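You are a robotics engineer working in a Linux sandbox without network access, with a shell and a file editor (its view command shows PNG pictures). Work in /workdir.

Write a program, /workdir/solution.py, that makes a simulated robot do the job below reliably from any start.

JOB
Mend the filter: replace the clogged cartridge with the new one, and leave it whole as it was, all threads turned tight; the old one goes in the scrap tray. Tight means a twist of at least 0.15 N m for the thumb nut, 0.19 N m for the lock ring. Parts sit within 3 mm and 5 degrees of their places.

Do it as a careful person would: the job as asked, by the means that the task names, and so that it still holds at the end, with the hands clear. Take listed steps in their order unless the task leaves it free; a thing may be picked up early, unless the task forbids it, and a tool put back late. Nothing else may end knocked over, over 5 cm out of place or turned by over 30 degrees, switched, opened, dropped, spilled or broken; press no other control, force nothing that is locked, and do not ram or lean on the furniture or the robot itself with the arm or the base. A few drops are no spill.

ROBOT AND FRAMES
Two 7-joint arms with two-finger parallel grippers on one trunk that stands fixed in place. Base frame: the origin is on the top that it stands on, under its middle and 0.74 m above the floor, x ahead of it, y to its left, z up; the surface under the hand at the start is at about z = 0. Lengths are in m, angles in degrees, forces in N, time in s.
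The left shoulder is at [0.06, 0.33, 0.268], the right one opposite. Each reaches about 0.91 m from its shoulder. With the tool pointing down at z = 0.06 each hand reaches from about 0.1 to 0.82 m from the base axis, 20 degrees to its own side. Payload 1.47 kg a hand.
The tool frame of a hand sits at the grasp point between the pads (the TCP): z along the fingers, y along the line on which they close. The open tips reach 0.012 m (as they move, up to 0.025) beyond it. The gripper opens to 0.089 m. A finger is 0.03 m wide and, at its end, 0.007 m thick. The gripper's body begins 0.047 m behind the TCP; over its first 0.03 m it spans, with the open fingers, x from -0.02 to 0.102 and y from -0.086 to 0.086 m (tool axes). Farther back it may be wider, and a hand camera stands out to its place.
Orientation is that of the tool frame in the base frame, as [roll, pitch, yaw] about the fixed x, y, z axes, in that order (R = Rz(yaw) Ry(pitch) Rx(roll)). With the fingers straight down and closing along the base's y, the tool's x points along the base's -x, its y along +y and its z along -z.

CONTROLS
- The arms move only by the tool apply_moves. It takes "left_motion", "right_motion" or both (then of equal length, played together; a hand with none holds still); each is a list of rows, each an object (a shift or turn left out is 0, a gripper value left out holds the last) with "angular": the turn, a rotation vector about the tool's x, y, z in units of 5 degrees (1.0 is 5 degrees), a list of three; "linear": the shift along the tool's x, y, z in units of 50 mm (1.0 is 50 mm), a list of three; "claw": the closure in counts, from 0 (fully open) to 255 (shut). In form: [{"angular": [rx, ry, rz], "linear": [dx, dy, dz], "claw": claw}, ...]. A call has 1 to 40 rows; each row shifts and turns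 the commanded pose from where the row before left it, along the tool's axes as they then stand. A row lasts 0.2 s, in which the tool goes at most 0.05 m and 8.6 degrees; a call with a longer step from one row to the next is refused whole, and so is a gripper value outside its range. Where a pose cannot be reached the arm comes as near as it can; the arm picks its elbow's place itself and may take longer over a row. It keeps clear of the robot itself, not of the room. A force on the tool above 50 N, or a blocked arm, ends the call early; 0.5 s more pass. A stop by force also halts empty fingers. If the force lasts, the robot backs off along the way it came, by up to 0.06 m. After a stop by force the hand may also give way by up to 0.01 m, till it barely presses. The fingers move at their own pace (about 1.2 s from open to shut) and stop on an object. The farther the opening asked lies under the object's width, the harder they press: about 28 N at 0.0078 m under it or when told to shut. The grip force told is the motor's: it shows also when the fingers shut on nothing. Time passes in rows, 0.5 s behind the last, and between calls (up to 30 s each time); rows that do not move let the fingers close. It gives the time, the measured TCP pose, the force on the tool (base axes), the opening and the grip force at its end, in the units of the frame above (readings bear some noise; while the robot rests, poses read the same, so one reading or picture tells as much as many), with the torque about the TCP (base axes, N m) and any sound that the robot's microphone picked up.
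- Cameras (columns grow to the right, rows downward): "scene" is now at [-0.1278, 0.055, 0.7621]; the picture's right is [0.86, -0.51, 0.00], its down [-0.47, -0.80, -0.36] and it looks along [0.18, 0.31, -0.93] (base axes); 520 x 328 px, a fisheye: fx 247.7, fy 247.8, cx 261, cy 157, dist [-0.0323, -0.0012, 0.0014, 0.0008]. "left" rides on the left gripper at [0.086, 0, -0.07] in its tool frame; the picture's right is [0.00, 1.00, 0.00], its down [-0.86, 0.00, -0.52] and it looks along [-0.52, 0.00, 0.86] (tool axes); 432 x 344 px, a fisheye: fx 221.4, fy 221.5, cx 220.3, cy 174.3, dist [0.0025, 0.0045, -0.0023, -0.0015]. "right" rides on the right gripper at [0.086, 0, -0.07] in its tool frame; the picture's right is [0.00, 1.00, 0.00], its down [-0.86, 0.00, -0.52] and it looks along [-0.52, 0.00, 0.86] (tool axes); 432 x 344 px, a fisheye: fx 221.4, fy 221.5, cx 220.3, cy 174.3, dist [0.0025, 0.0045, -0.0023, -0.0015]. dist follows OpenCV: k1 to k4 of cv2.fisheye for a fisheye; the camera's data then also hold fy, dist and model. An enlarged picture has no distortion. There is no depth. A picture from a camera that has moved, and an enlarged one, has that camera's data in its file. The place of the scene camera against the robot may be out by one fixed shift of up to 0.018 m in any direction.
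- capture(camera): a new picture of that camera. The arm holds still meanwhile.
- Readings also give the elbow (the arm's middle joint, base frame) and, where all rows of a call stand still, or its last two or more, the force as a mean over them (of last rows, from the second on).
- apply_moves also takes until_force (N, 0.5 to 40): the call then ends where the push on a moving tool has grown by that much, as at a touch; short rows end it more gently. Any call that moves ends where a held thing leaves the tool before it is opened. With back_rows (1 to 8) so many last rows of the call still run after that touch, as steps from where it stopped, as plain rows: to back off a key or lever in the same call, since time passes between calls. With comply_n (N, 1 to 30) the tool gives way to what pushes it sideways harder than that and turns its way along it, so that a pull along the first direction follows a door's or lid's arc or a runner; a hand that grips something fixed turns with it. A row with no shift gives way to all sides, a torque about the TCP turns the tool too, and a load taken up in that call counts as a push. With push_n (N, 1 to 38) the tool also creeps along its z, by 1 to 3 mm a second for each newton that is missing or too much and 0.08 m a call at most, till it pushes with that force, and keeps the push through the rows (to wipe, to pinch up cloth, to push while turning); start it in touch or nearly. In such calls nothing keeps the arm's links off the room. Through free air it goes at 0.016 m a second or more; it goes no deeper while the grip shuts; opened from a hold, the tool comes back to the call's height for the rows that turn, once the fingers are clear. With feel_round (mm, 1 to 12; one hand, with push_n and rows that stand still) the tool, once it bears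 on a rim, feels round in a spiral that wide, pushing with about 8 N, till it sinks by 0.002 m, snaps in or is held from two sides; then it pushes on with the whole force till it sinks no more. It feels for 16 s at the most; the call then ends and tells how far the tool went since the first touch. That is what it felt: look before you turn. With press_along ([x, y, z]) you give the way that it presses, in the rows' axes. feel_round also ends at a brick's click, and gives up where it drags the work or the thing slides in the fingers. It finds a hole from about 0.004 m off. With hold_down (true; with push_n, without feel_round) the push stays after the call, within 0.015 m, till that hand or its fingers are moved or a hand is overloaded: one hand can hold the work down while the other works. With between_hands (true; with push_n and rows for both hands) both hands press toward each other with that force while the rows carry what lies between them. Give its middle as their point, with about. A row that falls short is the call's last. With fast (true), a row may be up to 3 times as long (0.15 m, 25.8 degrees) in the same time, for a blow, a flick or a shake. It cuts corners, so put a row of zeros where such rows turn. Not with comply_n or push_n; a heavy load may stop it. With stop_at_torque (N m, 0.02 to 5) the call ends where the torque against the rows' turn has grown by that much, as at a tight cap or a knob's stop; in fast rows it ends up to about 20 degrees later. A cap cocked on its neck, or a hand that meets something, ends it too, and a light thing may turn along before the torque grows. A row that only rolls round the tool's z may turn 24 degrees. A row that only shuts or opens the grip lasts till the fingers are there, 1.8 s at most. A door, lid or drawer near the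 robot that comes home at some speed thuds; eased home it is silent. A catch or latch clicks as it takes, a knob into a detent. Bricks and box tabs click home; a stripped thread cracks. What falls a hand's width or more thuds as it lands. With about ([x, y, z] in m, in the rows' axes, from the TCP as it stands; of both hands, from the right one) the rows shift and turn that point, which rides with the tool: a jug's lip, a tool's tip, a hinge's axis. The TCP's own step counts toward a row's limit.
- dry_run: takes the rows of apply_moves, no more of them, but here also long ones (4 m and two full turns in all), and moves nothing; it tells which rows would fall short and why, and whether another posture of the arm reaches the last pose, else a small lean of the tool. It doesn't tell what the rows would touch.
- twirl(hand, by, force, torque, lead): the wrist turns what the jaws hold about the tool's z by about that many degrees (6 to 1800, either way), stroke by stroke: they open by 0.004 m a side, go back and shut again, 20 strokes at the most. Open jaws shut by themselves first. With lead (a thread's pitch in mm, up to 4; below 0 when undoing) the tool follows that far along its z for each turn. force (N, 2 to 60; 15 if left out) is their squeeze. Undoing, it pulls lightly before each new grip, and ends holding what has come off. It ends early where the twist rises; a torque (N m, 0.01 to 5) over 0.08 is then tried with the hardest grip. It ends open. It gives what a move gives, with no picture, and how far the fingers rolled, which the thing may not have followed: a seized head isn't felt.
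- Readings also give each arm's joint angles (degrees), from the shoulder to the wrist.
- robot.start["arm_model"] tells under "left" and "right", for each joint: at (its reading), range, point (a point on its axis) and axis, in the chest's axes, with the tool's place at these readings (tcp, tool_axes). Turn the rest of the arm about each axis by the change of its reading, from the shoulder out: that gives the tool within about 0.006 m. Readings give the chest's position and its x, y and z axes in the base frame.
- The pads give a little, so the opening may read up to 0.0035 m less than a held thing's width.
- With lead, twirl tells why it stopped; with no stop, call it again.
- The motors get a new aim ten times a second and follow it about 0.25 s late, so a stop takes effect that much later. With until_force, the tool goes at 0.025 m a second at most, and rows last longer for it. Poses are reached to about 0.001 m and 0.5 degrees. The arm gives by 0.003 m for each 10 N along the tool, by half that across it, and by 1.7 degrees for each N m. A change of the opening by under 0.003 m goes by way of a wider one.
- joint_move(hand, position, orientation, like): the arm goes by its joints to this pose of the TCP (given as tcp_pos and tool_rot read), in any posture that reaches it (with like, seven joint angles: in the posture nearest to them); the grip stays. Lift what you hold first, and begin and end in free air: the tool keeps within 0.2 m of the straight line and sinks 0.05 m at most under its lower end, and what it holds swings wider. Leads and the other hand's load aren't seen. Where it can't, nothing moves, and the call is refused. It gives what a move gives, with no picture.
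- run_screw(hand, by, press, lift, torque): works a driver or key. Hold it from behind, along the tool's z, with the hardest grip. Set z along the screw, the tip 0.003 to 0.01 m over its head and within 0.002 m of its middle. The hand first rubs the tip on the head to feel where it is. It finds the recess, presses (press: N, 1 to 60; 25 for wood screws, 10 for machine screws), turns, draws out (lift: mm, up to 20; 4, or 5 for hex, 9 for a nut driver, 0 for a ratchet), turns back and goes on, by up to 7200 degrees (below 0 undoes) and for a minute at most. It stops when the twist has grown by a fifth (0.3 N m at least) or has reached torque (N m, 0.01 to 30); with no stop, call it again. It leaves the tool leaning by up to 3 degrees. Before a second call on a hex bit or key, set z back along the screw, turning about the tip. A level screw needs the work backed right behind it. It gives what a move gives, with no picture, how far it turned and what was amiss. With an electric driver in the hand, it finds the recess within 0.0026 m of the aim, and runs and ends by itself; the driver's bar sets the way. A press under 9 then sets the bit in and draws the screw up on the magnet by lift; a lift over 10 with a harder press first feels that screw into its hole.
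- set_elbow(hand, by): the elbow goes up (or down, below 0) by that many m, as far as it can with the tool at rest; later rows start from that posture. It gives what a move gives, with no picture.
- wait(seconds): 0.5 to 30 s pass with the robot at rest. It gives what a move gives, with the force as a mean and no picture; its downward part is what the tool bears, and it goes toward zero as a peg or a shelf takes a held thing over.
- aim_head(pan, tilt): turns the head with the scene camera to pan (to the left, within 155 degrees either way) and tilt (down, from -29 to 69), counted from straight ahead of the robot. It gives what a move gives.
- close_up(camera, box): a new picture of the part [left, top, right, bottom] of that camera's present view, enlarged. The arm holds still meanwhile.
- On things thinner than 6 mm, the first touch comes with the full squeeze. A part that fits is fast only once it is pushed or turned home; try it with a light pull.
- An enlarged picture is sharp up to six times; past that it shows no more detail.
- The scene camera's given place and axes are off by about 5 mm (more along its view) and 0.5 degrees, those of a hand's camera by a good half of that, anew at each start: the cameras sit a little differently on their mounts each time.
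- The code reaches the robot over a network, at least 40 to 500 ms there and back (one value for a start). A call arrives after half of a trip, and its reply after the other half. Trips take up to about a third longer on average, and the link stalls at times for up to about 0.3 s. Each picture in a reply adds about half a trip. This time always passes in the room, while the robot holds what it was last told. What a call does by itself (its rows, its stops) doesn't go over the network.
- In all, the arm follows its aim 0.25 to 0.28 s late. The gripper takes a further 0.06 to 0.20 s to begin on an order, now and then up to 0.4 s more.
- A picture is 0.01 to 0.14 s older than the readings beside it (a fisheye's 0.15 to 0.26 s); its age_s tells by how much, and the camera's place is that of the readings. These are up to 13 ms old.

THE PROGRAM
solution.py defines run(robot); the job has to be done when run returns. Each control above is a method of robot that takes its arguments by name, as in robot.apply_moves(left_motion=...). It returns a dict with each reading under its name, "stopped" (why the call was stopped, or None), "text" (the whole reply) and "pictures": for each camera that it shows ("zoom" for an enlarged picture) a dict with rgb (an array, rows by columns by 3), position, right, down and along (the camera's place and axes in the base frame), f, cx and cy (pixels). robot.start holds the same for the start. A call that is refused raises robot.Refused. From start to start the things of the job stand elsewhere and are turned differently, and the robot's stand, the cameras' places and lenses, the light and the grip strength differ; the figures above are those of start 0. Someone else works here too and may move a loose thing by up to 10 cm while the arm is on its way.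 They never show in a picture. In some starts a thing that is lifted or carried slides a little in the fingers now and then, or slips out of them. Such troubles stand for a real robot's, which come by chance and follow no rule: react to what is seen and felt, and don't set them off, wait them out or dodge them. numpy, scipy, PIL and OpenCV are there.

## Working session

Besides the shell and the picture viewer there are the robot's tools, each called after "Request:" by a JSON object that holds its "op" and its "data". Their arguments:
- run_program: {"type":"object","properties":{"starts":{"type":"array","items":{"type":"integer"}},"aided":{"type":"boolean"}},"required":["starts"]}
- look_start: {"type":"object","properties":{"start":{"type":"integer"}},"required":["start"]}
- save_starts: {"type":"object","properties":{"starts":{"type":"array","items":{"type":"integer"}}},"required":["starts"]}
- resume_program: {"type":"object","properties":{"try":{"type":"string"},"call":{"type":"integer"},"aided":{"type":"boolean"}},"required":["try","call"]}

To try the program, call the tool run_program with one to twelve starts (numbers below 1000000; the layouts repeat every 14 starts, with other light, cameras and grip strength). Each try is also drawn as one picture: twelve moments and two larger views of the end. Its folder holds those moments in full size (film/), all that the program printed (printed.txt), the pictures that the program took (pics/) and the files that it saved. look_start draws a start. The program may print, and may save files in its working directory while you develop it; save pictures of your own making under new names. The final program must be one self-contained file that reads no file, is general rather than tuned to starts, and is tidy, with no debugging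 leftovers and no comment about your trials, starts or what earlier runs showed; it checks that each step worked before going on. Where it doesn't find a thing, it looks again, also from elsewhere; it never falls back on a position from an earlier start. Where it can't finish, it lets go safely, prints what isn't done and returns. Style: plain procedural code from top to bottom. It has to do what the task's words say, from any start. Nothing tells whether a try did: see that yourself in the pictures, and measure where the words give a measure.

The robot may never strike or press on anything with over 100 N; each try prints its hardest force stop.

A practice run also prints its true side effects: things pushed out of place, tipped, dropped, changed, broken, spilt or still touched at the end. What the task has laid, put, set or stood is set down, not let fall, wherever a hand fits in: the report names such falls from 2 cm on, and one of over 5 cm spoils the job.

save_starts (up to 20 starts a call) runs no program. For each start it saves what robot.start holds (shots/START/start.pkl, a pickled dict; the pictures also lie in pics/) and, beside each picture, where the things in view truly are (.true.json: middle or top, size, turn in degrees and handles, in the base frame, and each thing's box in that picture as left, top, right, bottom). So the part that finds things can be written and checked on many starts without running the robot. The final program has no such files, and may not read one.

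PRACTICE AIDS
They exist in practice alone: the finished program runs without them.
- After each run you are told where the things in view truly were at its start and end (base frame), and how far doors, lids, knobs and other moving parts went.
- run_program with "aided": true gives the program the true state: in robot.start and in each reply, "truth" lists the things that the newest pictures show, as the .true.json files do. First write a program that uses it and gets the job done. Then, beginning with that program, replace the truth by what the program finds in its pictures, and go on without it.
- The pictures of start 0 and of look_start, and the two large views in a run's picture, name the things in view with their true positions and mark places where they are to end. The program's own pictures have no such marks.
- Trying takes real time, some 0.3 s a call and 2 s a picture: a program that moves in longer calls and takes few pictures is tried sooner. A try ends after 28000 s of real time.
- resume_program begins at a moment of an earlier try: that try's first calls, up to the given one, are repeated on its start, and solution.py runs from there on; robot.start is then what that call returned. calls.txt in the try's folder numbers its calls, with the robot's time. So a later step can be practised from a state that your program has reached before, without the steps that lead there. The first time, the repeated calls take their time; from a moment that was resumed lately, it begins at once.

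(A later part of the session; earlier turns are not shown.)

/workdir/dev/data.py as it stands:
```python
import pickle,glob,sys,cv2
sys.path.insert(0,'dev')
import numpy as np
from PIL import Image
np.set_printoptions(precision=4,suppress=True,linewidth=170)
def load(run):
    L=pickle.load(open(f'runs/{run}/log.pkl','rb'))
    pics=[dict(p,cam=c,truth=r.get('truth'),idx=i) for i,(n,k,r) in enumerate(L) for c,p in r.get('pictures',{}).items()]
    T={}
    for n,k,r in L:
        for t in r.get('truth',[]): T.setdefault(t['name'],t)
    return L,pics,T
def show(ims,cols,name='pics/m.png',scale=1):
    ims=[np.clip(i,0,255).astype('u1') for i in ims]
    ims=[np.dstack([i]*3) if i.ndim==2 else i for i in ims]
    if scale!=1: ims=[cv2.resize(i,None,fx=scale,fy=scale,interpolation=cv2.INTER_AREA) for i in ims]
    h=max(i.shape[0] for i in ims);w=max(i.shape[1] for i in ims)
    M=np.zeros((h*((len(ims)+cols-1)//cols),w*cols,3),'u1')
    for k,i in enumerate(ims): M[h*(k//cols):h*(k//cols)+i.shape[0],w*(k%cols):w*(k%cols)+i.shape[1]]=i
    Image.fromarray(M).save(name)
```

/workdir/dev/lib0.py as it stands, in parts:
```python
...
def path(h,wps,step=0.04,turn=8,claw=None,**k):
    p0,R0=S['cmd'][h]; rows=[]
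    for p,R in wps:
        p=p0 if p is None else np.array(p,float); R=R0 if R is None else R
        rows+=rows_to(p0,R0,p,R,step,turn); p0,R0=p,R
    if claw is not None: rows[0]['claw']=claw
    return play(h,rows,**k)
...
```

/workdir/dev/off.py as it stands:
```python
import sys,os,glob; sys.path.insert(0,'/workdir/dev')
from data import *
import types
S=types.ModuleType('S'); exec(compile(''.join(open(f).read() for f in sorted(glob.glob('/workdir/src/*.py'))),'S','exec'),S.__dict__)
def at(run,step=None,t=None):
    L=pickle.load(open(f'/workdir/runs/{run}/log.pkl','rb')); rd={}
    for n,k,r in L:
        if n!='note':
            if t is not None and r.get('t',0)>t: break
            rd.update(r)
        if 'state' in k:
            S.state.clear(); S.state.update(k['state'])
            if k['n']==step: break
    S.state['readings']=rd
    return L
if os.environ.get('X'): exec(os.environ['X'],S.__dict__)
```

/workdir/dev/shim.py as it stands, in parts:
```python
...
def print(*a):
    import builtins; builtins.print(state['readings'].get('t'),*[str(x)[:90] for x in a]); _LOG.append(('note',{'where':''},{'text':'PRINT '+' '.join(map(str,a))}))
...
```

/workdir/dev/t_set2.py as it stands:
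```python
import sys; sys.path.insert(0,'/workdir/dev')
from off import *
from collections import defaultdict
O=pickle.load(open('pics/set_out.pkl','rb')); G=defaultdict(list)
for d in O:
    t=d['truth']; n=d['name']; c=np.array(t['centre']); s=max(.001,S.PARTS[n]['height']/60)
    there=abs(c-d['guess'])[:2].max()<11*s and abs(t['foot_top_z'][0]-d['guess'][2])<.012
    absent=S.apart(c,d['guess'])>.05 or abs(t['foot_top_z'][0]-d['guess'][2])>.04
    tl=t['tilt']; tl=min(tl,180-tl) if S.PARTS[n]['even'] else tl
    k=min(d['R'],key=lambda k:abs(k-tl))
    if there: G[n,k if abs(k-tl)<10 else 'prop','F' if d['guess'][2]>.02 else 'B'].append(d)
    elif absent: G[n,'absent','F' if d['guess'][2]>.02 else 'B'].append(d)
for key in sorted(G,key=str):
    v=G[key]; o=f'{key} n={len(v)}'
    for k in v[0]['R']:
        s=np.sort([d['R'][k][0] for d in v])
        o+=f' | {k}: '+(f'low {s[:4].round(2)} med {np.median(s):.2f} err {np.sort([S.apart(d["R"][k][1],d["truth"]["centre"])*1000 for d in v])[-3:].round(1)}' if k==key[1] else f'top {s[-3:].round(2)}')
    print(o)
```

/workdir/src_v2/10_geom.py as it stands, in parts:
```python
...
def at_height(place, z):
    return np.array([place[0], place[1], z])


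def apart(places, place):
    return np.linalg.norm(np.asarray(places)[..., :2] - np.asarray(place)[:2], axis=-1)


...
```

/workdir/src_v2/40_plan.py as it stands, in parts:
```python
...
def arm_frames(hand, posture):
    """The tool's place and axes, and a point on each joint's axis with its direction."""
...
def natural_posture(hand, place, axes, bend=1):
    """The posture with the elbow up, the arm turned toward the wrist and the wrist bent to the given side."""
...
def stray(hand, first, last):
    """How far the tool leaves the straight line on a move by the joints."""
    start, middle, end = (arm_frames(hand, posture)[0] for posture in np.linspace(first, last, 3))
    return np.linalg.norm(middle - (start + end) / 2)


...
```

```bash
cd /workdir && cat >> dev/t_set2.py <<'EOF'
if len(sys.argv)>1:
  D=pickle.load(open('pics/set.pkl','rb')); ims=[]
  for key in sorted(G,key=str):
    for d in G[key]:
        best=max(r[0] for r in d['R'].values())
        if (key[1] in d['R'] and d['R'][key[1]][0]<.72) or (key[1]=='absent' and best>.68):
            print(key,d['run'],d['t'],d['where'][-40:],d['guess'],d['truth']['centre'],{k:round(float(r[0]),2) for k,r in d['R'].items()})
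            if d['i']<len(D):
                im=cv2.resize(D[d['i']]['pic']['rgb'],(200,200),interpolation=cv2.INTER_AREA); cv2.putText(im,f"{d['run'][9:]} {d['t']:.0f} {d['name'][:5]}",(3,12),0,.4,(255,255,0)); ims.append(im)
  show(ims,6)
EOF
python dev/t_set2.py 1 | tail -n +23
```

```text
('thumb nut', 180, 'B') n=31 | 0: top [1.02 1.05 1.05] | 90: top [0.67 0.74 0.75] | 180: low [1.05 1.05 1.06 1.08] med 1.16 err [2.1 2.3 2.4]
('thumb nut', 90, 'B') n=21 | 0: top [0.59 0.6  0.61] | 90: low [0.9  0.92 0.94 0.95] med 1.03 err [2.1 2.1 5.3] | 180: top [0.49 0.56 0.59]
('baffle disc', 0, 'F') 023_start28 700.5 put_in/slip_on/sits_right/inspect [0.2768 0.2599 0.101 ] [0.278, 0.26, 0.117] {0: 0.48, 90: 0.67}
('baffle disc', 0, 'F') 024_start45 920.2 put_in/slip_on/sits_right/inspect [0.277 0.26  0.101] [0.277, 0.26, 0.112] {0: 0.68, 90: 0.59}
('baffle disc', 0, 'F') 025_start59 886.9 put_in/slip_on/sits_right/inspect [0.2768 0.2593 0.101 ] [0.278, 0.26, 0.115] {0: 0.5, 90: 0.68}
('bowl', 'absent', 'B') 023_start35 293.9 et_aside/take/approach/search/candidates [0.519 0.011 0.   ] [0.247, 0.04, 0.024] {0: 0.27, 96: 0.91}
('bowl', 'absent', 'B') 023_start39 1036.1 in/fetch/take/approach/search/candidates [ 0.242 -0.085  0.   ] [0.242, 0.078, 0.024] {0: 0.18, 96: 0.82}
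('bowl', 'absent', 'B') 024_start54 273.9 et_aside/take/approach/search/candidates [0.262 0.018 0.   ] [0.275, -0.06, 0.024] {0: 0.32, 96: 0.69}
('new cartridge', 0, 'B') 023_start39 624.3 put_in/fetch/take/approach/inspect [0.084 0.052 0.   ] [0.086, 0.048, 0.022] {0: 0.04, 90: 0.17}
('new cartridge', 0, 'B') 023_start39 682.9 put_in/fetch/take/approach/inspect [0.0846 0.047  0.    ] [0.086, 0.048, 0.022] {0: 0.05, 90: 0.12}
('new cartridge', 0, 'B') 024_start42 767.4 /set_aside/set_on_bench/set_down/inspect [0.2511 0.1314 0.    ] [0.255, 0.135, 0.022] {0: 0.35, 90: 0.23}
('new cartridge', 0, 'B') 025_start57 814.9 t_in/fetch/set_on_bench/set_down/inspect [0.4154 0.0836 0.    ] [0.416, 0.077, 0.022] {0: 0.35, 90: 0.22}
('new cartridge', 0, 'B') 025_start59 728.0 t_in/fetch/set_on_bench/set_down/inspect [0.3793 0.3362 0.    ] [0.38, 0.34, 0.022] {0: 0.3, 90: 0.27}
('new cartridge', 0, 'B') 025_start60 807.4 t_in/fetch/set_on_bench/set_down/inspect [0.3319 0.491  0.    ] [0.329, 0.496, 0.022] {0: 0.31, 90: 0.25}
('new cartridge', 0, 'B') 025_start62 706.6 t_in/fetch/set_on_bench/set_down/inspect [0.4511 0.1523 0.    ] [0.454, 0.157, 0.022] {0: 0.35, 90: 0.26}
('new cartridge', 0, 'B') 025_start67 663.6 put_in/fetch/take/approach/inspect [0.088 0.048 0.   ] [0.086, 0.048, 0.022] {0: 0.06, 90: 0.06}
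('new cartridge', 0, 'B') 16 0 drop [0.413 0.061 0.   ] [0.413, 0.061, 0.022] {0: 0.28, 90: 0.34}
('new cartridge', 0, 'F') 025_start60 928.6 put_in/slip_on/sits_right/inspect [0.2771 0.2595 0.057 ] [0.277, 0.259, 0.089] {0: 0.53, 90: 0.49}
('new cartridge', 90, 'B') 15 0 drop [0.331 0.27  0.   ] [0.331, 0.27, 0.013] {0: 0.26, 90: 0.71}
('new cartridge', 90, 'B') 24 0 drop [0.069 0.016 0.   ] [0.069, 0.016, 0.013] {0: 0.19, 90: 0.51}
('old cartridge', 0, 'B') 20 0 drop [0.352 0.138 0.   ] [0.352, 0.138, 0.022] {0: 0.22, 90: 0.11}
('old cartridge', 90, 'B') 23 0 drop [0.063 0.026 0.   ] [0.063, 0.026, 0.013] {0: 0.31, 90: 0.54}
('thumb nut', 'absent', 'B') 023_start36 423.5 et_aside/take/approach/search/candidates [ 0.276  0.079 -0.   ] [0.282, -0.063, 0.008] {0: 0.43, 90: 0.69, 180: 0.58}
('thumb nut', 'absent', 'B') 024_start45 631.0 et_aside/take/approach/search/candidates [ 0.276  0.297 -0.   ] [0.254, 0.208, 0.01] {0: 0.35, 90: 0.73, 180: 0.45}
('thumb nut', 'absent', 'B') 024_start50 691.3 in/fetch/take/approach/search/candidates [ 0.289  0.15  -0.   ] [0.529, -0.049, 0.008] {0: 0.17, 90: 0.72, 180: 0.26}
('thumb nut', 'absent', 'B') 024_start50 691.3 in/fetch/take/approach/search/candidates [ 0.264  0.151 -0.   ] [0.529, -0.049, 0.008] {0: 0.31, 90: 0.7, 180: 0.44}
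('thumb nut', 'absent', 'B') 025_start59 978.4 in/fetch/take/approach/search/candidates [ 0.276  0.297 -0.   ] [0.034, 0.002, 0.008] {0: 0.36, 90: 0.72, 180: 0.47}
('thumb nut', 'absent', 'B') 025_start59 1025.7 in/fetch/take/approach/search/candidates [ 0.277  0.297 -0.   ] [0.034, 0.002, 0.008] {0: 0.34, 90: 0.78, 180: 0.41}
('thumb nut', 'absent', 'B') 025_start59 1064.4 put_in/fetch/take/approach/inspect [ 0.2699  0.2921 -0.    ] [0.034, 0.002, 0.008] {0: 0.34, 90: 0.7, 180: 0.28}
('thumb nut', 'absent', 'B') 025_start59 1083.2 in/fetch/take/approach/search/candidates [ 0.278  0.299 -0.   ] [0.034, 0.002, 0.008] {0: 0.22, 90: 0.7, 180: 0.34}
('thumb nut', 'absent', 'B') 025_start63 592.3 et_aside/take/approach/search/candidates [ 0.28   0.199 -0.   ] [0.138, 0.206, 0.008] {0: 0.35, 90: 0.73, 180: 0.37}
```

View /workdir/pics/m.png

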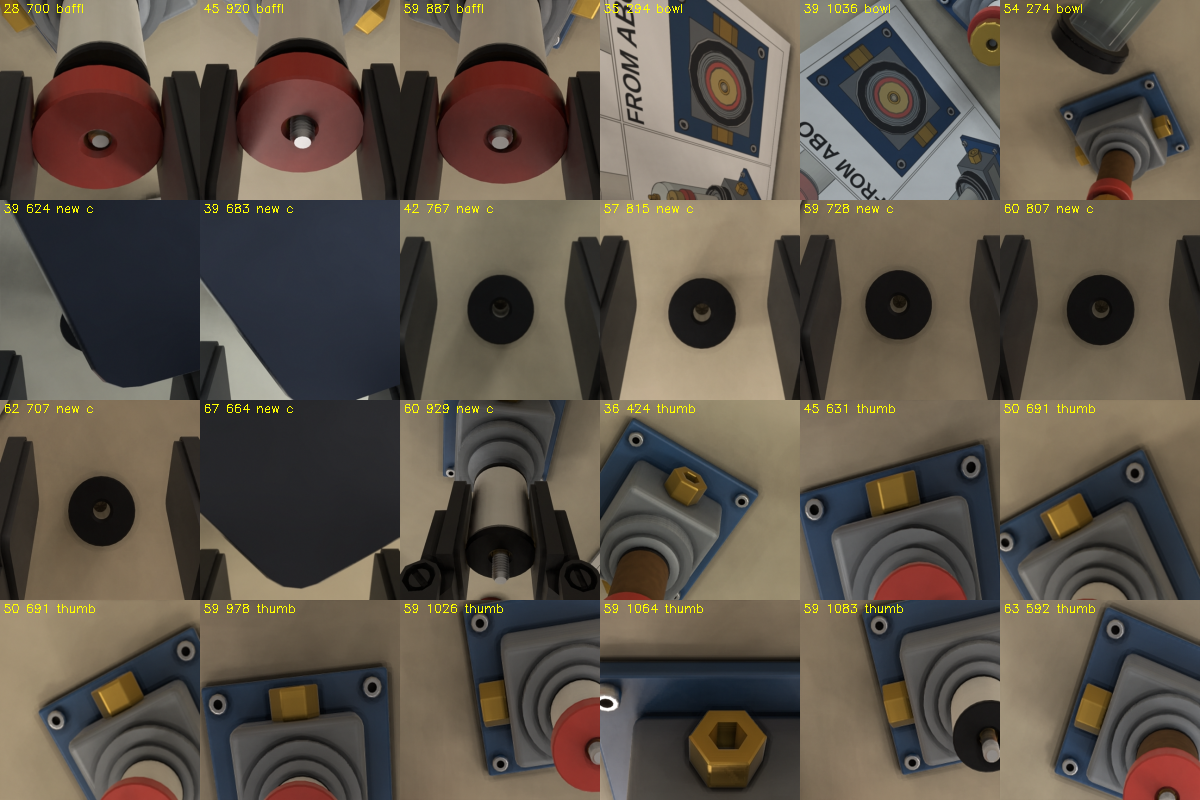

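```bash
cd /workdir && python - <<'EOF'
import sys; sys.path.insert(0,'/workdir/dev')
from off import *
for run in ['025_start63']:
    L=at(run,step=13); st=S.state
    room=st['room']; w=room[(room[:,2]>.7)&(S.apart(room,[-.13,0])>.1)]; print(w[:,0].min(),w[:,0].max(),w[:,1].min(),w[:,1].max())
    for n,k,r in L:
        if n!='note' and 'left_joint angles' in r and n in('joint_move','apply_moves'):
            q=np.array(r['left_joint angles']); p,ax,P,Dr=S.arm_frames('left',q)
            if P[3][1]>.5 or (r['stopped'] and 'as much as' not in r['stopped'] and 'torque' not in r['stopped']): print(r['t'],k['where'][-45:],q.round(),P[3].round(3),Dr[3].round(2),P[5].round(3),(r['stopped'] or '')[:60])
print(st['arms']['left'])
EOF
```

```text
-0.12456455826759338 0.7350897789001465 -0.8111124038696289 0.6528427600860596
554.9 ravel/travel/move_to_height/move_to/move/play [ 81. -32.   4. 163.   6.  84.   4.] [0.04  0.438 0.544] [0.99 0.1  0.03] [0.077 0.132 0.376] stopped in row 3 (left hand): the held thing left the tool; 
561.0 ew_from/travel/travel/move_joints/move_joints [ 89. -60.   1. 124.   1. 116.  -2.] [0.056 0.558 0.459] [1.   0.01 0.01] [0.055 0.284 0.678] 
564.0 rch/view_from/travel/travel/move_to/move/play [ 89. -68.   1. 145.   1. 104.  -3.] [0.054 0.583 0.425] [1.   0.01 0.02] [0.054 0.268 0.581] stopped in row 6 (left hand): the arm was blocked (upper arm
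566.0 ravel/travel/move_to_height/move_to/move/play [ 88. -57.   1. 123.   1. 115.  -3.] [0.053 0.548 0.47 ] [1.   0.02 0.02] [0.054 0.267 0.681] 
569.0 ew_from/travel/travel/move_joints/move_joints [ 86. -60.   2. 124.   2. 116. 106.] [0.045 0.558 0.459] [1.   0.05 0.02] [0.052 0.285 0.681] 
572.0 rch/view_from/travel/travel/move_to/move/play [ 86. -69.   2. 147.   2. 104. 105.] [0.042 0.584 0.422] [1.   0.05 0.03] [0.054 0.267 0.571] stopped in row 6 (left hand): the arm was blocked (upper arm
574.0 ravel/travel/move_to_height/move_to/move/play [ 86. -56.   1. 121.   2. 116. 105.] [0.044 0.544 0.474] [1.   0.05 0.02] [0.055 0.267 0.689] 
579.1 ew_from/travel/travel/move_joints/move_joints [  92.  -59.    0.  122.    0.  117. -110.] [0.069 0.554 0.464] [ 1.   -0.04  0.  ] [0.057 0.285 0.689] 
582.0 rch/view_from/travel/travel/move_to/move/play [  92.  -68.    0.  143.   -0.  105. -110.] [0.069 0.582 0.426] [ 1.   -0.04  0.  ] [0.057 0.27  0.588] stopped in row 6 (left hand): the arm was blocked (upper arm
583.8 ravel/travel/move_to_height/move_to/move/play [  92.  -59.    0.  126.    0.  114. -110.] [0.068 0.555 0.462] [ 1.   -0.04  0.  ] [0.057 0.27  0.667] 
603.1 pproach/travel/travel/move_joints/move_joints [ 99. -53.   3. 148. -22. 110. -46.] [0.088 0.529 0.488] [ 0.98 -0.19  0.04] [0.022 0.187 0.533] 
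621.1 ravel/travel/move_to_height/move_to/move/play [ 99. -52.   3. 146. -22. 112. -47.] [0.089 0.528 0.488] [ 0.98 -0.19  0.04] [0.021 0.188 0.543] 
622.6 et_down/travel/travel/move_joints/move_joints [ 69. -61.   8. 156.  12.  82. -51.] [-0.03   0.543  0.456] [0.95 0.3  0.11] [0.07  0.209 0.501] 
627.7 ench/set_down/travel/travel/move_to/move/play [ 60. -69.  -4. 168.  22.  42. -37.] [-0.065  0.552  0.421] [ 0.85  0.52 -0.07] [0.12  0.255 0.447] stopped in row 1 (left hand): the arm was blocked (forearm o
631.7 et_down/travel/travel/move_joints/move_joints [ 66. -70.  -4. 171.   6.  34. -14.] [-0.042  0.566  0.418] [ 0.9   0.43 -0.07] [0.11  0.25  0.425] stopped (left hand): the arm was blocked (forearm on somethi
634.3 ravel/travel/move_to_height/move_to/move/play [ 65. -63.  -3. 146.   6.  53. -12.] [-0.037  0.546  0.448] [ 0.9   0.44 -0.04] [0.112 0.251 0.567] 
636.2 et_down/travel/travel/move_joints/move_joints [ 87. -57.   1. 139. -17.  79.  39.] [0.049 0.547 0.472] [1.   0.04 0.02] [0.058 0.218 0.594] 
638.1 et_down/travel/travel/move_joints/move_joints [110. -51.   5. 133. -42. 103.  91.] [0.122 0.516 0.492] [ 0.92 -0.39  0.06] [-0.012  0.217  0.619] 
746.0 ench/set_down/travel/travel/move_to/move/play [ 64. -63. -16. 168.  22.  39. -53.] [-0.033  0.55   0.445] [ 0.81  0.54 -0.24] [0.157 0.256 0.427] stopped in row 1 (left hand): the arm was blocked (forearm o
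750.0 et_down/travel/travel/move_joints/move_joints [ 75. -50.  -9. 160. -14.  44.  14.] [0.019 0.518 0.495] [ 0.93  0.35 -0.12] [0.137 0.191 0.449] 
{'at': array([-58.23, -25.51,  29.1 , 108.88,  12.12,  93.66, 149.21]), 'range': array([[-175.,  175.],
       [-116.,  118.],
       [-175.,  175.],
       [  -3.,  181.],
       [-175.,  175.],
       [ -95.,  178.],
       [-175.,  175.]]), 'point': array([[ 0.06  ,  0.33  ,  0.    ],
       [ 0.06  ,  0.33  ,  0.    ],
       [-0.0064,  0.2227,  0.2645],
       [ 0.0371,  0.2445,  0.2842],
       [ 0.3349,  0.4029,  0.3817],
       [ 0.3349,  0.4029,  0.3817],
       [ 0.4002,  0.4418,  0.2848]]), 'axis': array([[ 0.    ,  0.    , -1.    ],
       [-0.8501,  0.5266,  0.    ],
       [ 0.2267,  0.3661, -0.9025],
       [-0.5117,  0.8332,  0.2094],
       [-0.8575, -0.5105, -0.0639],
       [-0.5116,  0.8592, -0.0001],
       [-0.0001,  0.    ,  1.    ]]), 'slides': array([0., 0., 0., 0., 0., 0., 0.]), 'tcp': array([0.4002, 0.4418, 0.135 ]), 'tool_axes': array([[-1.    ,  0.0004, -0.0001],
       [ 0.0004,  1.    ,  0.    ],
       [ 0.0001,  0.    , -1.    ]])}
```

```bash
cd /workdir && python - <<'EOF'
import sys; sys.path.insert(0,'/workdir/dev')
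from off import *
for run in sorted(glob.glob('runs/025_*')):
    L=pickle.load(open(run+'/log.pkl','rb')); rd={}
    for i,(n,k,r) in enumerate(L):
        if n!='note': rd.update(r)
        elif r['text'].startswith('REFUSED'):
            nx=[x for x in L[i:] if x[0]=='joint_move'][:2]
            print(run[5:],rd['t'],np.round(rd['left_tcp_pos'],2),np.round(rd['left_joint angles']),[np.round(x[1]['like']) for x in nx], r['text'][8:260] if i%3==0 else '')
EOF
```

```text
025_start56 921.6 [0.17 0.09 0.13] [ 81. -10.   2. 147. -22.  73. -28.] [array([ 59., -14.,   2.,  92.,   4., 132., -90.]), array([  39.,  -13.,   -4.,   94.,   32.,  135., -131.])] it found no way there; nothing moved
025_start56 922.8 [0.17 0.09 0.15] [ 81. -13.   3. 146. -21.  77. -29.] [array([ 59., -14.,   2.,  92.,   4., 132., -90.]), array([  39.,  -13.,   -4.,   94.,   32.,  135., -131.])] 
025_start56 924.1 [0.17 0.09 0.19] [ 80. -17.   3. 142. -20.  83. -32.] [array([ 59., -14.,   2.,  92.,   4., 132., -90.]), array([  39.,  -13.,   -4.,   94.,   32.,  135., -131.])] 
025_start56 925.7 [0.17 0.09 0.25] [ 80. -20.   4. 136. -20.  93. -35.] [array([ 59., -14.,   2.,  92.,   4., 132., -90.]), array([  39.,  -13.,   -4.,   94.,   32.,  135., -131.])] it found no way there; nothing moved
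025_start56 925.7 [0.17 0.09 0.25] [ 80. -20.   4. 136. -20.  93. -35.] [array([ 59., -14.,   2.,  92.,   4., 132., -90.]), array([  39.,  -13.,   -4.,   94.,   32.,  135., -131.])] 
025_start56 927.5 [0.17 0.09 0.27] [ 80. -21.   4. 133. -20.  96. -36.] [array([ 59., -14.,   2.,  92.,   4., 132., -90.]), array([  39.,  -13.,   -4.,   94.,   32.,  135., -131.])] 
025_start56 928.9 [0.17 0.1  0.31] [ 79. -22.   5. 127. -20. 102. -39.] [array([ 59., -14.,   2.,  92.,   4., 132., -90.]), array([  39.,  -13.,   -4.,   94.,   32.,  135., -131.])] it found no way there; nothing moved
025_start56 930.4 [0.17 0.1  0.37] [ 81. -22.   4. 118. -20. 112. -41.] [array([ 59., -14.,   2.,  92.,   4., 132., -90.]), array([  39.,  -13.,   -4.,   94.,   32.,  135., -131.])] 
025_start56 930.4 [0.17 0.1  0.37] [ 81. -22.   4. 118. -20. 112. -41.] [array([ 59., -14.,   2.,  92.,   4., 132., -90.]), array([  39.,  -13.,   -4.,   94.,   32.,  135., -131.])] 
025_start56 932.3 [0.17 0.1  0.39] [ 80. -22.   5. 114. -21. 115. -42.] [array([ 59., -14.,   2.,  92.,   4., 132., -90.]), array([  39.,  -13.,   -4.,   94.,   32.,  135., -131.])] it found no way there; nothing moved
025_start56 933.7 [0.17 0.09 0.43] [ 80. -19.   6. 105. -22. 121. -45.] [array([ 59., -14.,   2.,  92.,   4., 132., -90.]), array([  39.,  -13.,   -4.,   94.,   32.,  135., -131.])] 
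025_start56 935.2 [0.17 0.09 0.49] [ 79. -15.   7.  91. -24. 130. -49.] [array([ 59., -14.,   2.,  92.,   4., 132., -90.]), array([  39.,  -13.,   -4.,   94.,   32.,  135., -131.])] 
025_start57 579.6 [0.19 0.08 0.13] [ 72.  -5.   6. 141. -20.  74. -25.] [array([ 60., -10.,   2.,  88.,   4., 134., -88.]), array([  45.,  -11.,   -4.,   91.,   31.,  135., -132.])] 
025_start57 580.9 [0.19 0.08 0.15] [ 72.  -7.   6. 140. -19.  78. -27.] [array([ 60., -10.,   2.,  88.,   4., 134., -88.]), array([  45.,  -11.,   -4.,   91.,   31.,  135., -132.])] 
025_start57 582.4 [0.19 0.08 0.19] [ 78. -11.   2. 136. -19.  84. -28.] [array([ 60., -10.,   2.,  88.,   4., 134., -88.]), array([  45.,  -11.,   -4.,   91.,   31.,  135., -132.])] it found no way there; nothing moved
025_start57 584.0 [0.19 0.08 0.25] [ 77. -15.   3. 130. -18.  94. -31.] [array([ 60., -10.,   2.,  88.,   4., 134., -88.]), array([  45.,  -11.,   -4.,   91.,   31.,  135., -132.])] 
025_start57 584.0 [0.19 0.08 0.25] [ 77. -15.   3. 130. -18.  94. -31.] [array([ 60., -10.,   2.,  88.,   4., 134., -88.]), array([  45.,  -11.,   -4.,   91.,   31.,  135., -132.])] 
025_start57 586.1 [0.19 0.08 0.27] [ 77. -16.   3. 127. -18.  98. -32.] [array([ 60., -10.,   2.,  88.,   4., 134., -88.]), array([  45.,  -11.,   -4.,   91.,   31.,  135., -132.])] it found no way there; nothing moved
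025_start57 587.5 [0.19 0.08 0.31] [ 76. -17.   4. 122. -18. 104. -34.] [array([ 60., -10.,   2.,  88.,   4., 134., -88.]), array([  45.,  -11.,   -4.,   91.,   31.,  135., -132.])] 
025_start57 589.2 [0.19 0.08 0.37] [ 76. -16.   5. 112. -19. 113. -38.] [array([ 60., -10.,   2.,  88.,   4., 134., -88.]), array([  45.,  -11.,   -4.,   91.,   31.,  135., -132.])] 
025_start57 589.2 [0.19 0.08 0.37] [ 76. -16.   5. 112. -19. 113. -38.] [array([ 60., -10.,   2.,  88.,   4., 134., -88.]), array([  45.,  -11.,   -4.,   91.,   31.,  135., -132.])] it found no way there; nothing moved
025_start57 591.0 [0.19 0.08 0.39] [ 75. -15.   5. 108. -20. 116. -39.] [array([ 60., -10.,   2.,  88.,   4., 134., -88.]), array([  45.,  -11.,   -4.,   91.,   31.,  135., -132.])] 
025_start57 592.3 [0.19 0.08 0.43] [ 75. -14.   6. 100. -21. 122. -41.] [array([ 60., -10.,   2.,  88.,   4., 134., -88.]), array([  45.,  -11.,   -4.,   91.,   31.,  135., -132.])] 
025_start60 783.2 [0.31 0.13 0.13] [ 57. -14.   2. 152. -40.  59. -49.] [array([ -1., -21.,   1., 140.,   2.,  82., -96.]), array([ -62.,  -17.,    0.,  137.,   38.,   87., -132.])] 
025_start60 784.9 [0.31 0.13 0.15] [ 57. -17.   2. 151. -38.  62. -51.] [array([ -1., -21.,   1., 140.,   2.,  82., -96.]), array([ -62.,  -17.,    0.,  137.,   38.,   87., -132.])] it found no way there; nothing moved
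025_start60 786.8 [0.31 0.14 0.19] [ 60. -21.   0. 148. -36.  68. -55.] [array([ -1., -21.,   1., 140.,   2.,  82., -96.]), array([ -62.,  -17.,    0.,  137.,   38.,   87., -132.])] 
025_start60 788.9 [0.31 0.13 0.25] [ 60. -26.   1. 142. -33.  78. -61.] [array([ -1., -21.,   1., 140.,   2.,  82., -96.]), array([ -62.,  -17.,    0.,  137.,   38.,   87., -132.])] 
025_start60 1087.7 [0.23 0.13 0.13] [ 75. -26.  -0. 163. -39.  61. -49.] [array([ 66., -11.,   0., 130., -34.,  92., 137.]), array([ 39., -21.,   0., 156.,  -0.,  46.,  71.])] it found no way there; nothing moved
025_start60 1089.5 [0.23 0.13 0.15] [ 75. -30.  -0. 162. -38.  65. -52.] [array([ 66., -11.,   0., 130., -34.,  92., 137.]), array([ 39., -21.,   0., 156.,  -0.,  46.,  71.])] 
025_start60 1091.3 [0.23 0.14 0.19] [ 76. -35.   0. 158. -35.  72. -57.] [array([ 66., -11.,   0., 130., -34.,  92., 137.]), array([ 39., -21.,   0., 156.,  -0.,  46.,  71.])] 
025_start60 1093.5 [0.23 0.13 0.25] [ 76. -39.   2. 151. -32.  82. -63.] [array([ 66., -11.,   0., 130., -34.,  92., 137.]), array([ 39., -21.,   0., 156.,  -0.,  46.,  71.])] it found no way there; nothing moved
025_start63 673.0 [0.16 0.1  0.13] [ 47. -10.   2. 147.  20.  74.  24.] [array([ 68., -14.,   0., 112.,  -9., 108.,  78.]), array([ 89.,  -7.,   1., 108., -38., 102., 121.])] 
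025_start63 674.4 [0.16 0.1  0.15] [ 47. -13.   2. 145.  20.  78.  25.] [array([ 68., -14.,   0., 112.,  -9., 108.,  78.]), array([ 89.,  -7.,   1., 108., -38., 102., 121.])] 
025_start63 675.9 [0.16 0.1  0.19] [ 47. -17.   2. 142.  19.  85.  27.] [array([ 68., -14.,   0., 112.,  -9., 108.,  78.]), array([ 89.,  -7.,   1., 108., -38., 102., 121.])] it found no way there; nothing moved
025_start63 677.6 [0.16 0.1  0.25] [ 46. -20.   2. 135.  19.  95.  30.] [array([ 68., -14.,   0., 112.,  -9., 108.,  78.]), array([ 89.,  -7.,   1., 108., -38., 102., 121.])] 
025_start63 677.6 [0.16 0.1  0.25] [ 46. -20.   2. 135.  19.  95.  30.] [array([ 68., -14.,   0., 112.,  -9., 108.,  78.]), array([ 89.,  -7.,   1., 108., -38., 102., 121.])] 
025_start63 679.9 [0.16 0.1  0.27] [ 46. -21.   2. 132.  19.  99.  31.] [array([ 68., -14.,   0., 112.,  -9., 108.,  78.]), array([ 89.,  -7.,   1., 108., -38., 102., 121.])] it found no way there; nothing moved
025_start63 681.5 [0.16 0.1  0.31] [ 46. -22.   1. 126.  19. 105.  33.] [array([ 68., -14.,   0., 112.,  -9., 108.,  78.]), array([ 89.,  -7.,   1., 108., -38., 102., 121.])] 
025_start63 683.4 [0.16 0.1  0.37] [ 48. -22.  -1. 116.  20. 114.  36.] [array([ 68., -14.,   0., 112.,  -9., 108.,  78.]), array([ 89.,  -7.,   1., 108., -38., 102., 121.])] 
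025_start63 730.4 [ 0.2  -0.04  0.15] [ 55.  12.   1. 116.  21.  81.  29.] [array([ 45., -28.,   5., 136.,  37.,  76., -20.]), array([ 37., -62.,   8., 168.,  53.,  54., -76.])] 
025_start63 731.8 [ 0.2  -0.04  0.17] [ 55.  11.   1. 115.  20.  84.  30.] [array([ 45., -28.,   5., 136.,  37.,  76., -20.]), array([ 37., -62.,   8., 168.,  53.,  54., -76.])] 
025_start63 733.5 [ 0.2  -0.03  0.21] [ 54.   8.   2. 112.  20.  89.  32.] [array([ 45., -28.,   5., 136.,  37.,  76., -20.]), array([ 37., -62.,   8., 168.,  53.,  54., -76.])] it found no way there; nothing moved
025_start63 735.4 [ 0.2  -0.03  0.27] [ 54.   5.   2. 105.  20.  98.  35.] [array([ 45., -28.,   5., 136.,  37.,  76., -20.]), array([ 37., -62.,   8., 168.,  53.,  54., -76.])] 
```

```bash
cd /workdir && grep -n -E " 9(19|20|21|22)\.[0-9]" runs/025_start56/calls.txt | head; head -3 runs/025_start56/calls.txt; grep -E " 78[1-4]\.[0-9]" runs/025_start60/calls.txt | head; python - <<'EOF'
import sys; sys.path.insert(0,'/workdir/dev')
from off import *
at('025_start56',t=921.6)
for a,b in (([ 81., -10.,   2., 147., -22.,  73., -28.],[39,-13,-4,94,32,135,-131]),([57,-14,2,152,-40,59,-49],[-62,-17,0,137,38,87,-132]),([75,-26,0,163,-39,61,-49],[39,-21,0,156,0,46,71]),([55,12,1,116,21,81,29],[37,-62,8,168,53,54,-76])):
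    a=np.array(a,float); b=np.array(b,float); p,ax=S.arm_frames('left',b)[:2]
    b=S.natural_posture('left',S.at_height(p,.13),ax)
    print(a,b.round(),S.stray('left',a,b))
    for u in np.linspace(0,1,7):
        p,ax=S.arm_frames('left',a+u*(b-a))[:2]; print('   ',p.round(3),ax[2].round(2))
EOF
```

```text
601:601 919.7 s apply_moves
602:602 921.6 s apply_moves
603:603 922.8 s apply_moves
1 2.1 s joint_move
2 2.9 s apply_moves
3 3.6 s apply_moves
417 781.1 s apply_moves
418 783.2 s apply_moves
419 784.9 s apply_moves
[ 81. -10.   2. 147. -22.  73. -28.] [  39.   -3.    0.  143.   26.   81. -156.] 0.03447542816125229
    [0.17  0.097 0.128] [-0.58  0.01 -0.82]
    [0.17  0.116 0.121] [-0.47  0.29 -0.83]
    [0.166 0.127 0.116] [-0.25  0.5  -0.83]
    [0.162 0.131 0.115] [ 0.04  0.58 -0.82]
    [0.16  0.128 0.117] [ 0.34  0.51 -0.79]
    [0.163 0.119 0.122] [ 0.59  0.31 -0.75]
    [0.175 0.106 0.13 ] [ 0.72  0.01 -0.7 ]
[ 57. -14.   2. 152. -40.  59. -49.] [ -61.   -4.    1.  145.   42.   70. -144.] 0.03248312021119902
    [0.309 0.133 0.132] [-0.58 -0.   -0.82]
    [0.326 0.217 0.115] [-0.43  0.2  -0.88]
    [0.322 0.281 0.104] [-0.21  0.35 -0.91]
    [0.317 0.329 0.1  ] [ 0.05  0.4  -0.91]
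    [0.319 0.372 0.102] [ 0.32  0.35 -0.88]
    [0.327 0.429 0.113] [ 0.55  0.21 -0.81]
    [0.324 0.508 0.13 ] [ 0.71 -0.01 -0.71]
[ 75. -26.   0. 163. -39.  61. -49.] [ 39. -22.  -0. 156.  -0.  47.  71.] 0.020843914801816736
    [0.23  0.133 0.126] [-0.57  0.01 -0.82]
    [0.233 0.136 0.121] [-0.46 -0.17 -0.87]
    [0.239 0.137 0.118] [-0.3  -0.26 -0.92]
    [0.248 0.135 0.118] [-0.14 -0.27 -0.95]
    [0.262 0.133 0.12 ] [-0.03 -0.2  -0.98]
    [0.28  0.132 0.124] [ 0.02 -0.11 -0.99]
    [0.303 0.133 0.13 ] [-0.01 -0.02 -1.  ]
[ 55.  12.   1. 116.  21.  81.  29.] [  48.  -38.   11.  176.   89.   31. -113.] 0.08380042122325448
    [ 0.207 -0.037  0.154] [-0.57  0.01 -0.82]
    [ 0.177 -0.051  0.166] [-0.45  0.37 -0.81]
    [ 0.159 -0.057  0.176] [-0.18  0.6  -0.78]
    [ 0.154 -0.053  0.179] [ 0.15  0.65 -0.74]
    [ 0.161 -0.035  0.172] [ 0.45  0.53 -0.72]
    [ 0.177 -0.002  0.156] [ 0.64  0.3  -0.7 ]
    [0.198 0.046 0.13 ] [ 0.71  0.   -0.71]
```

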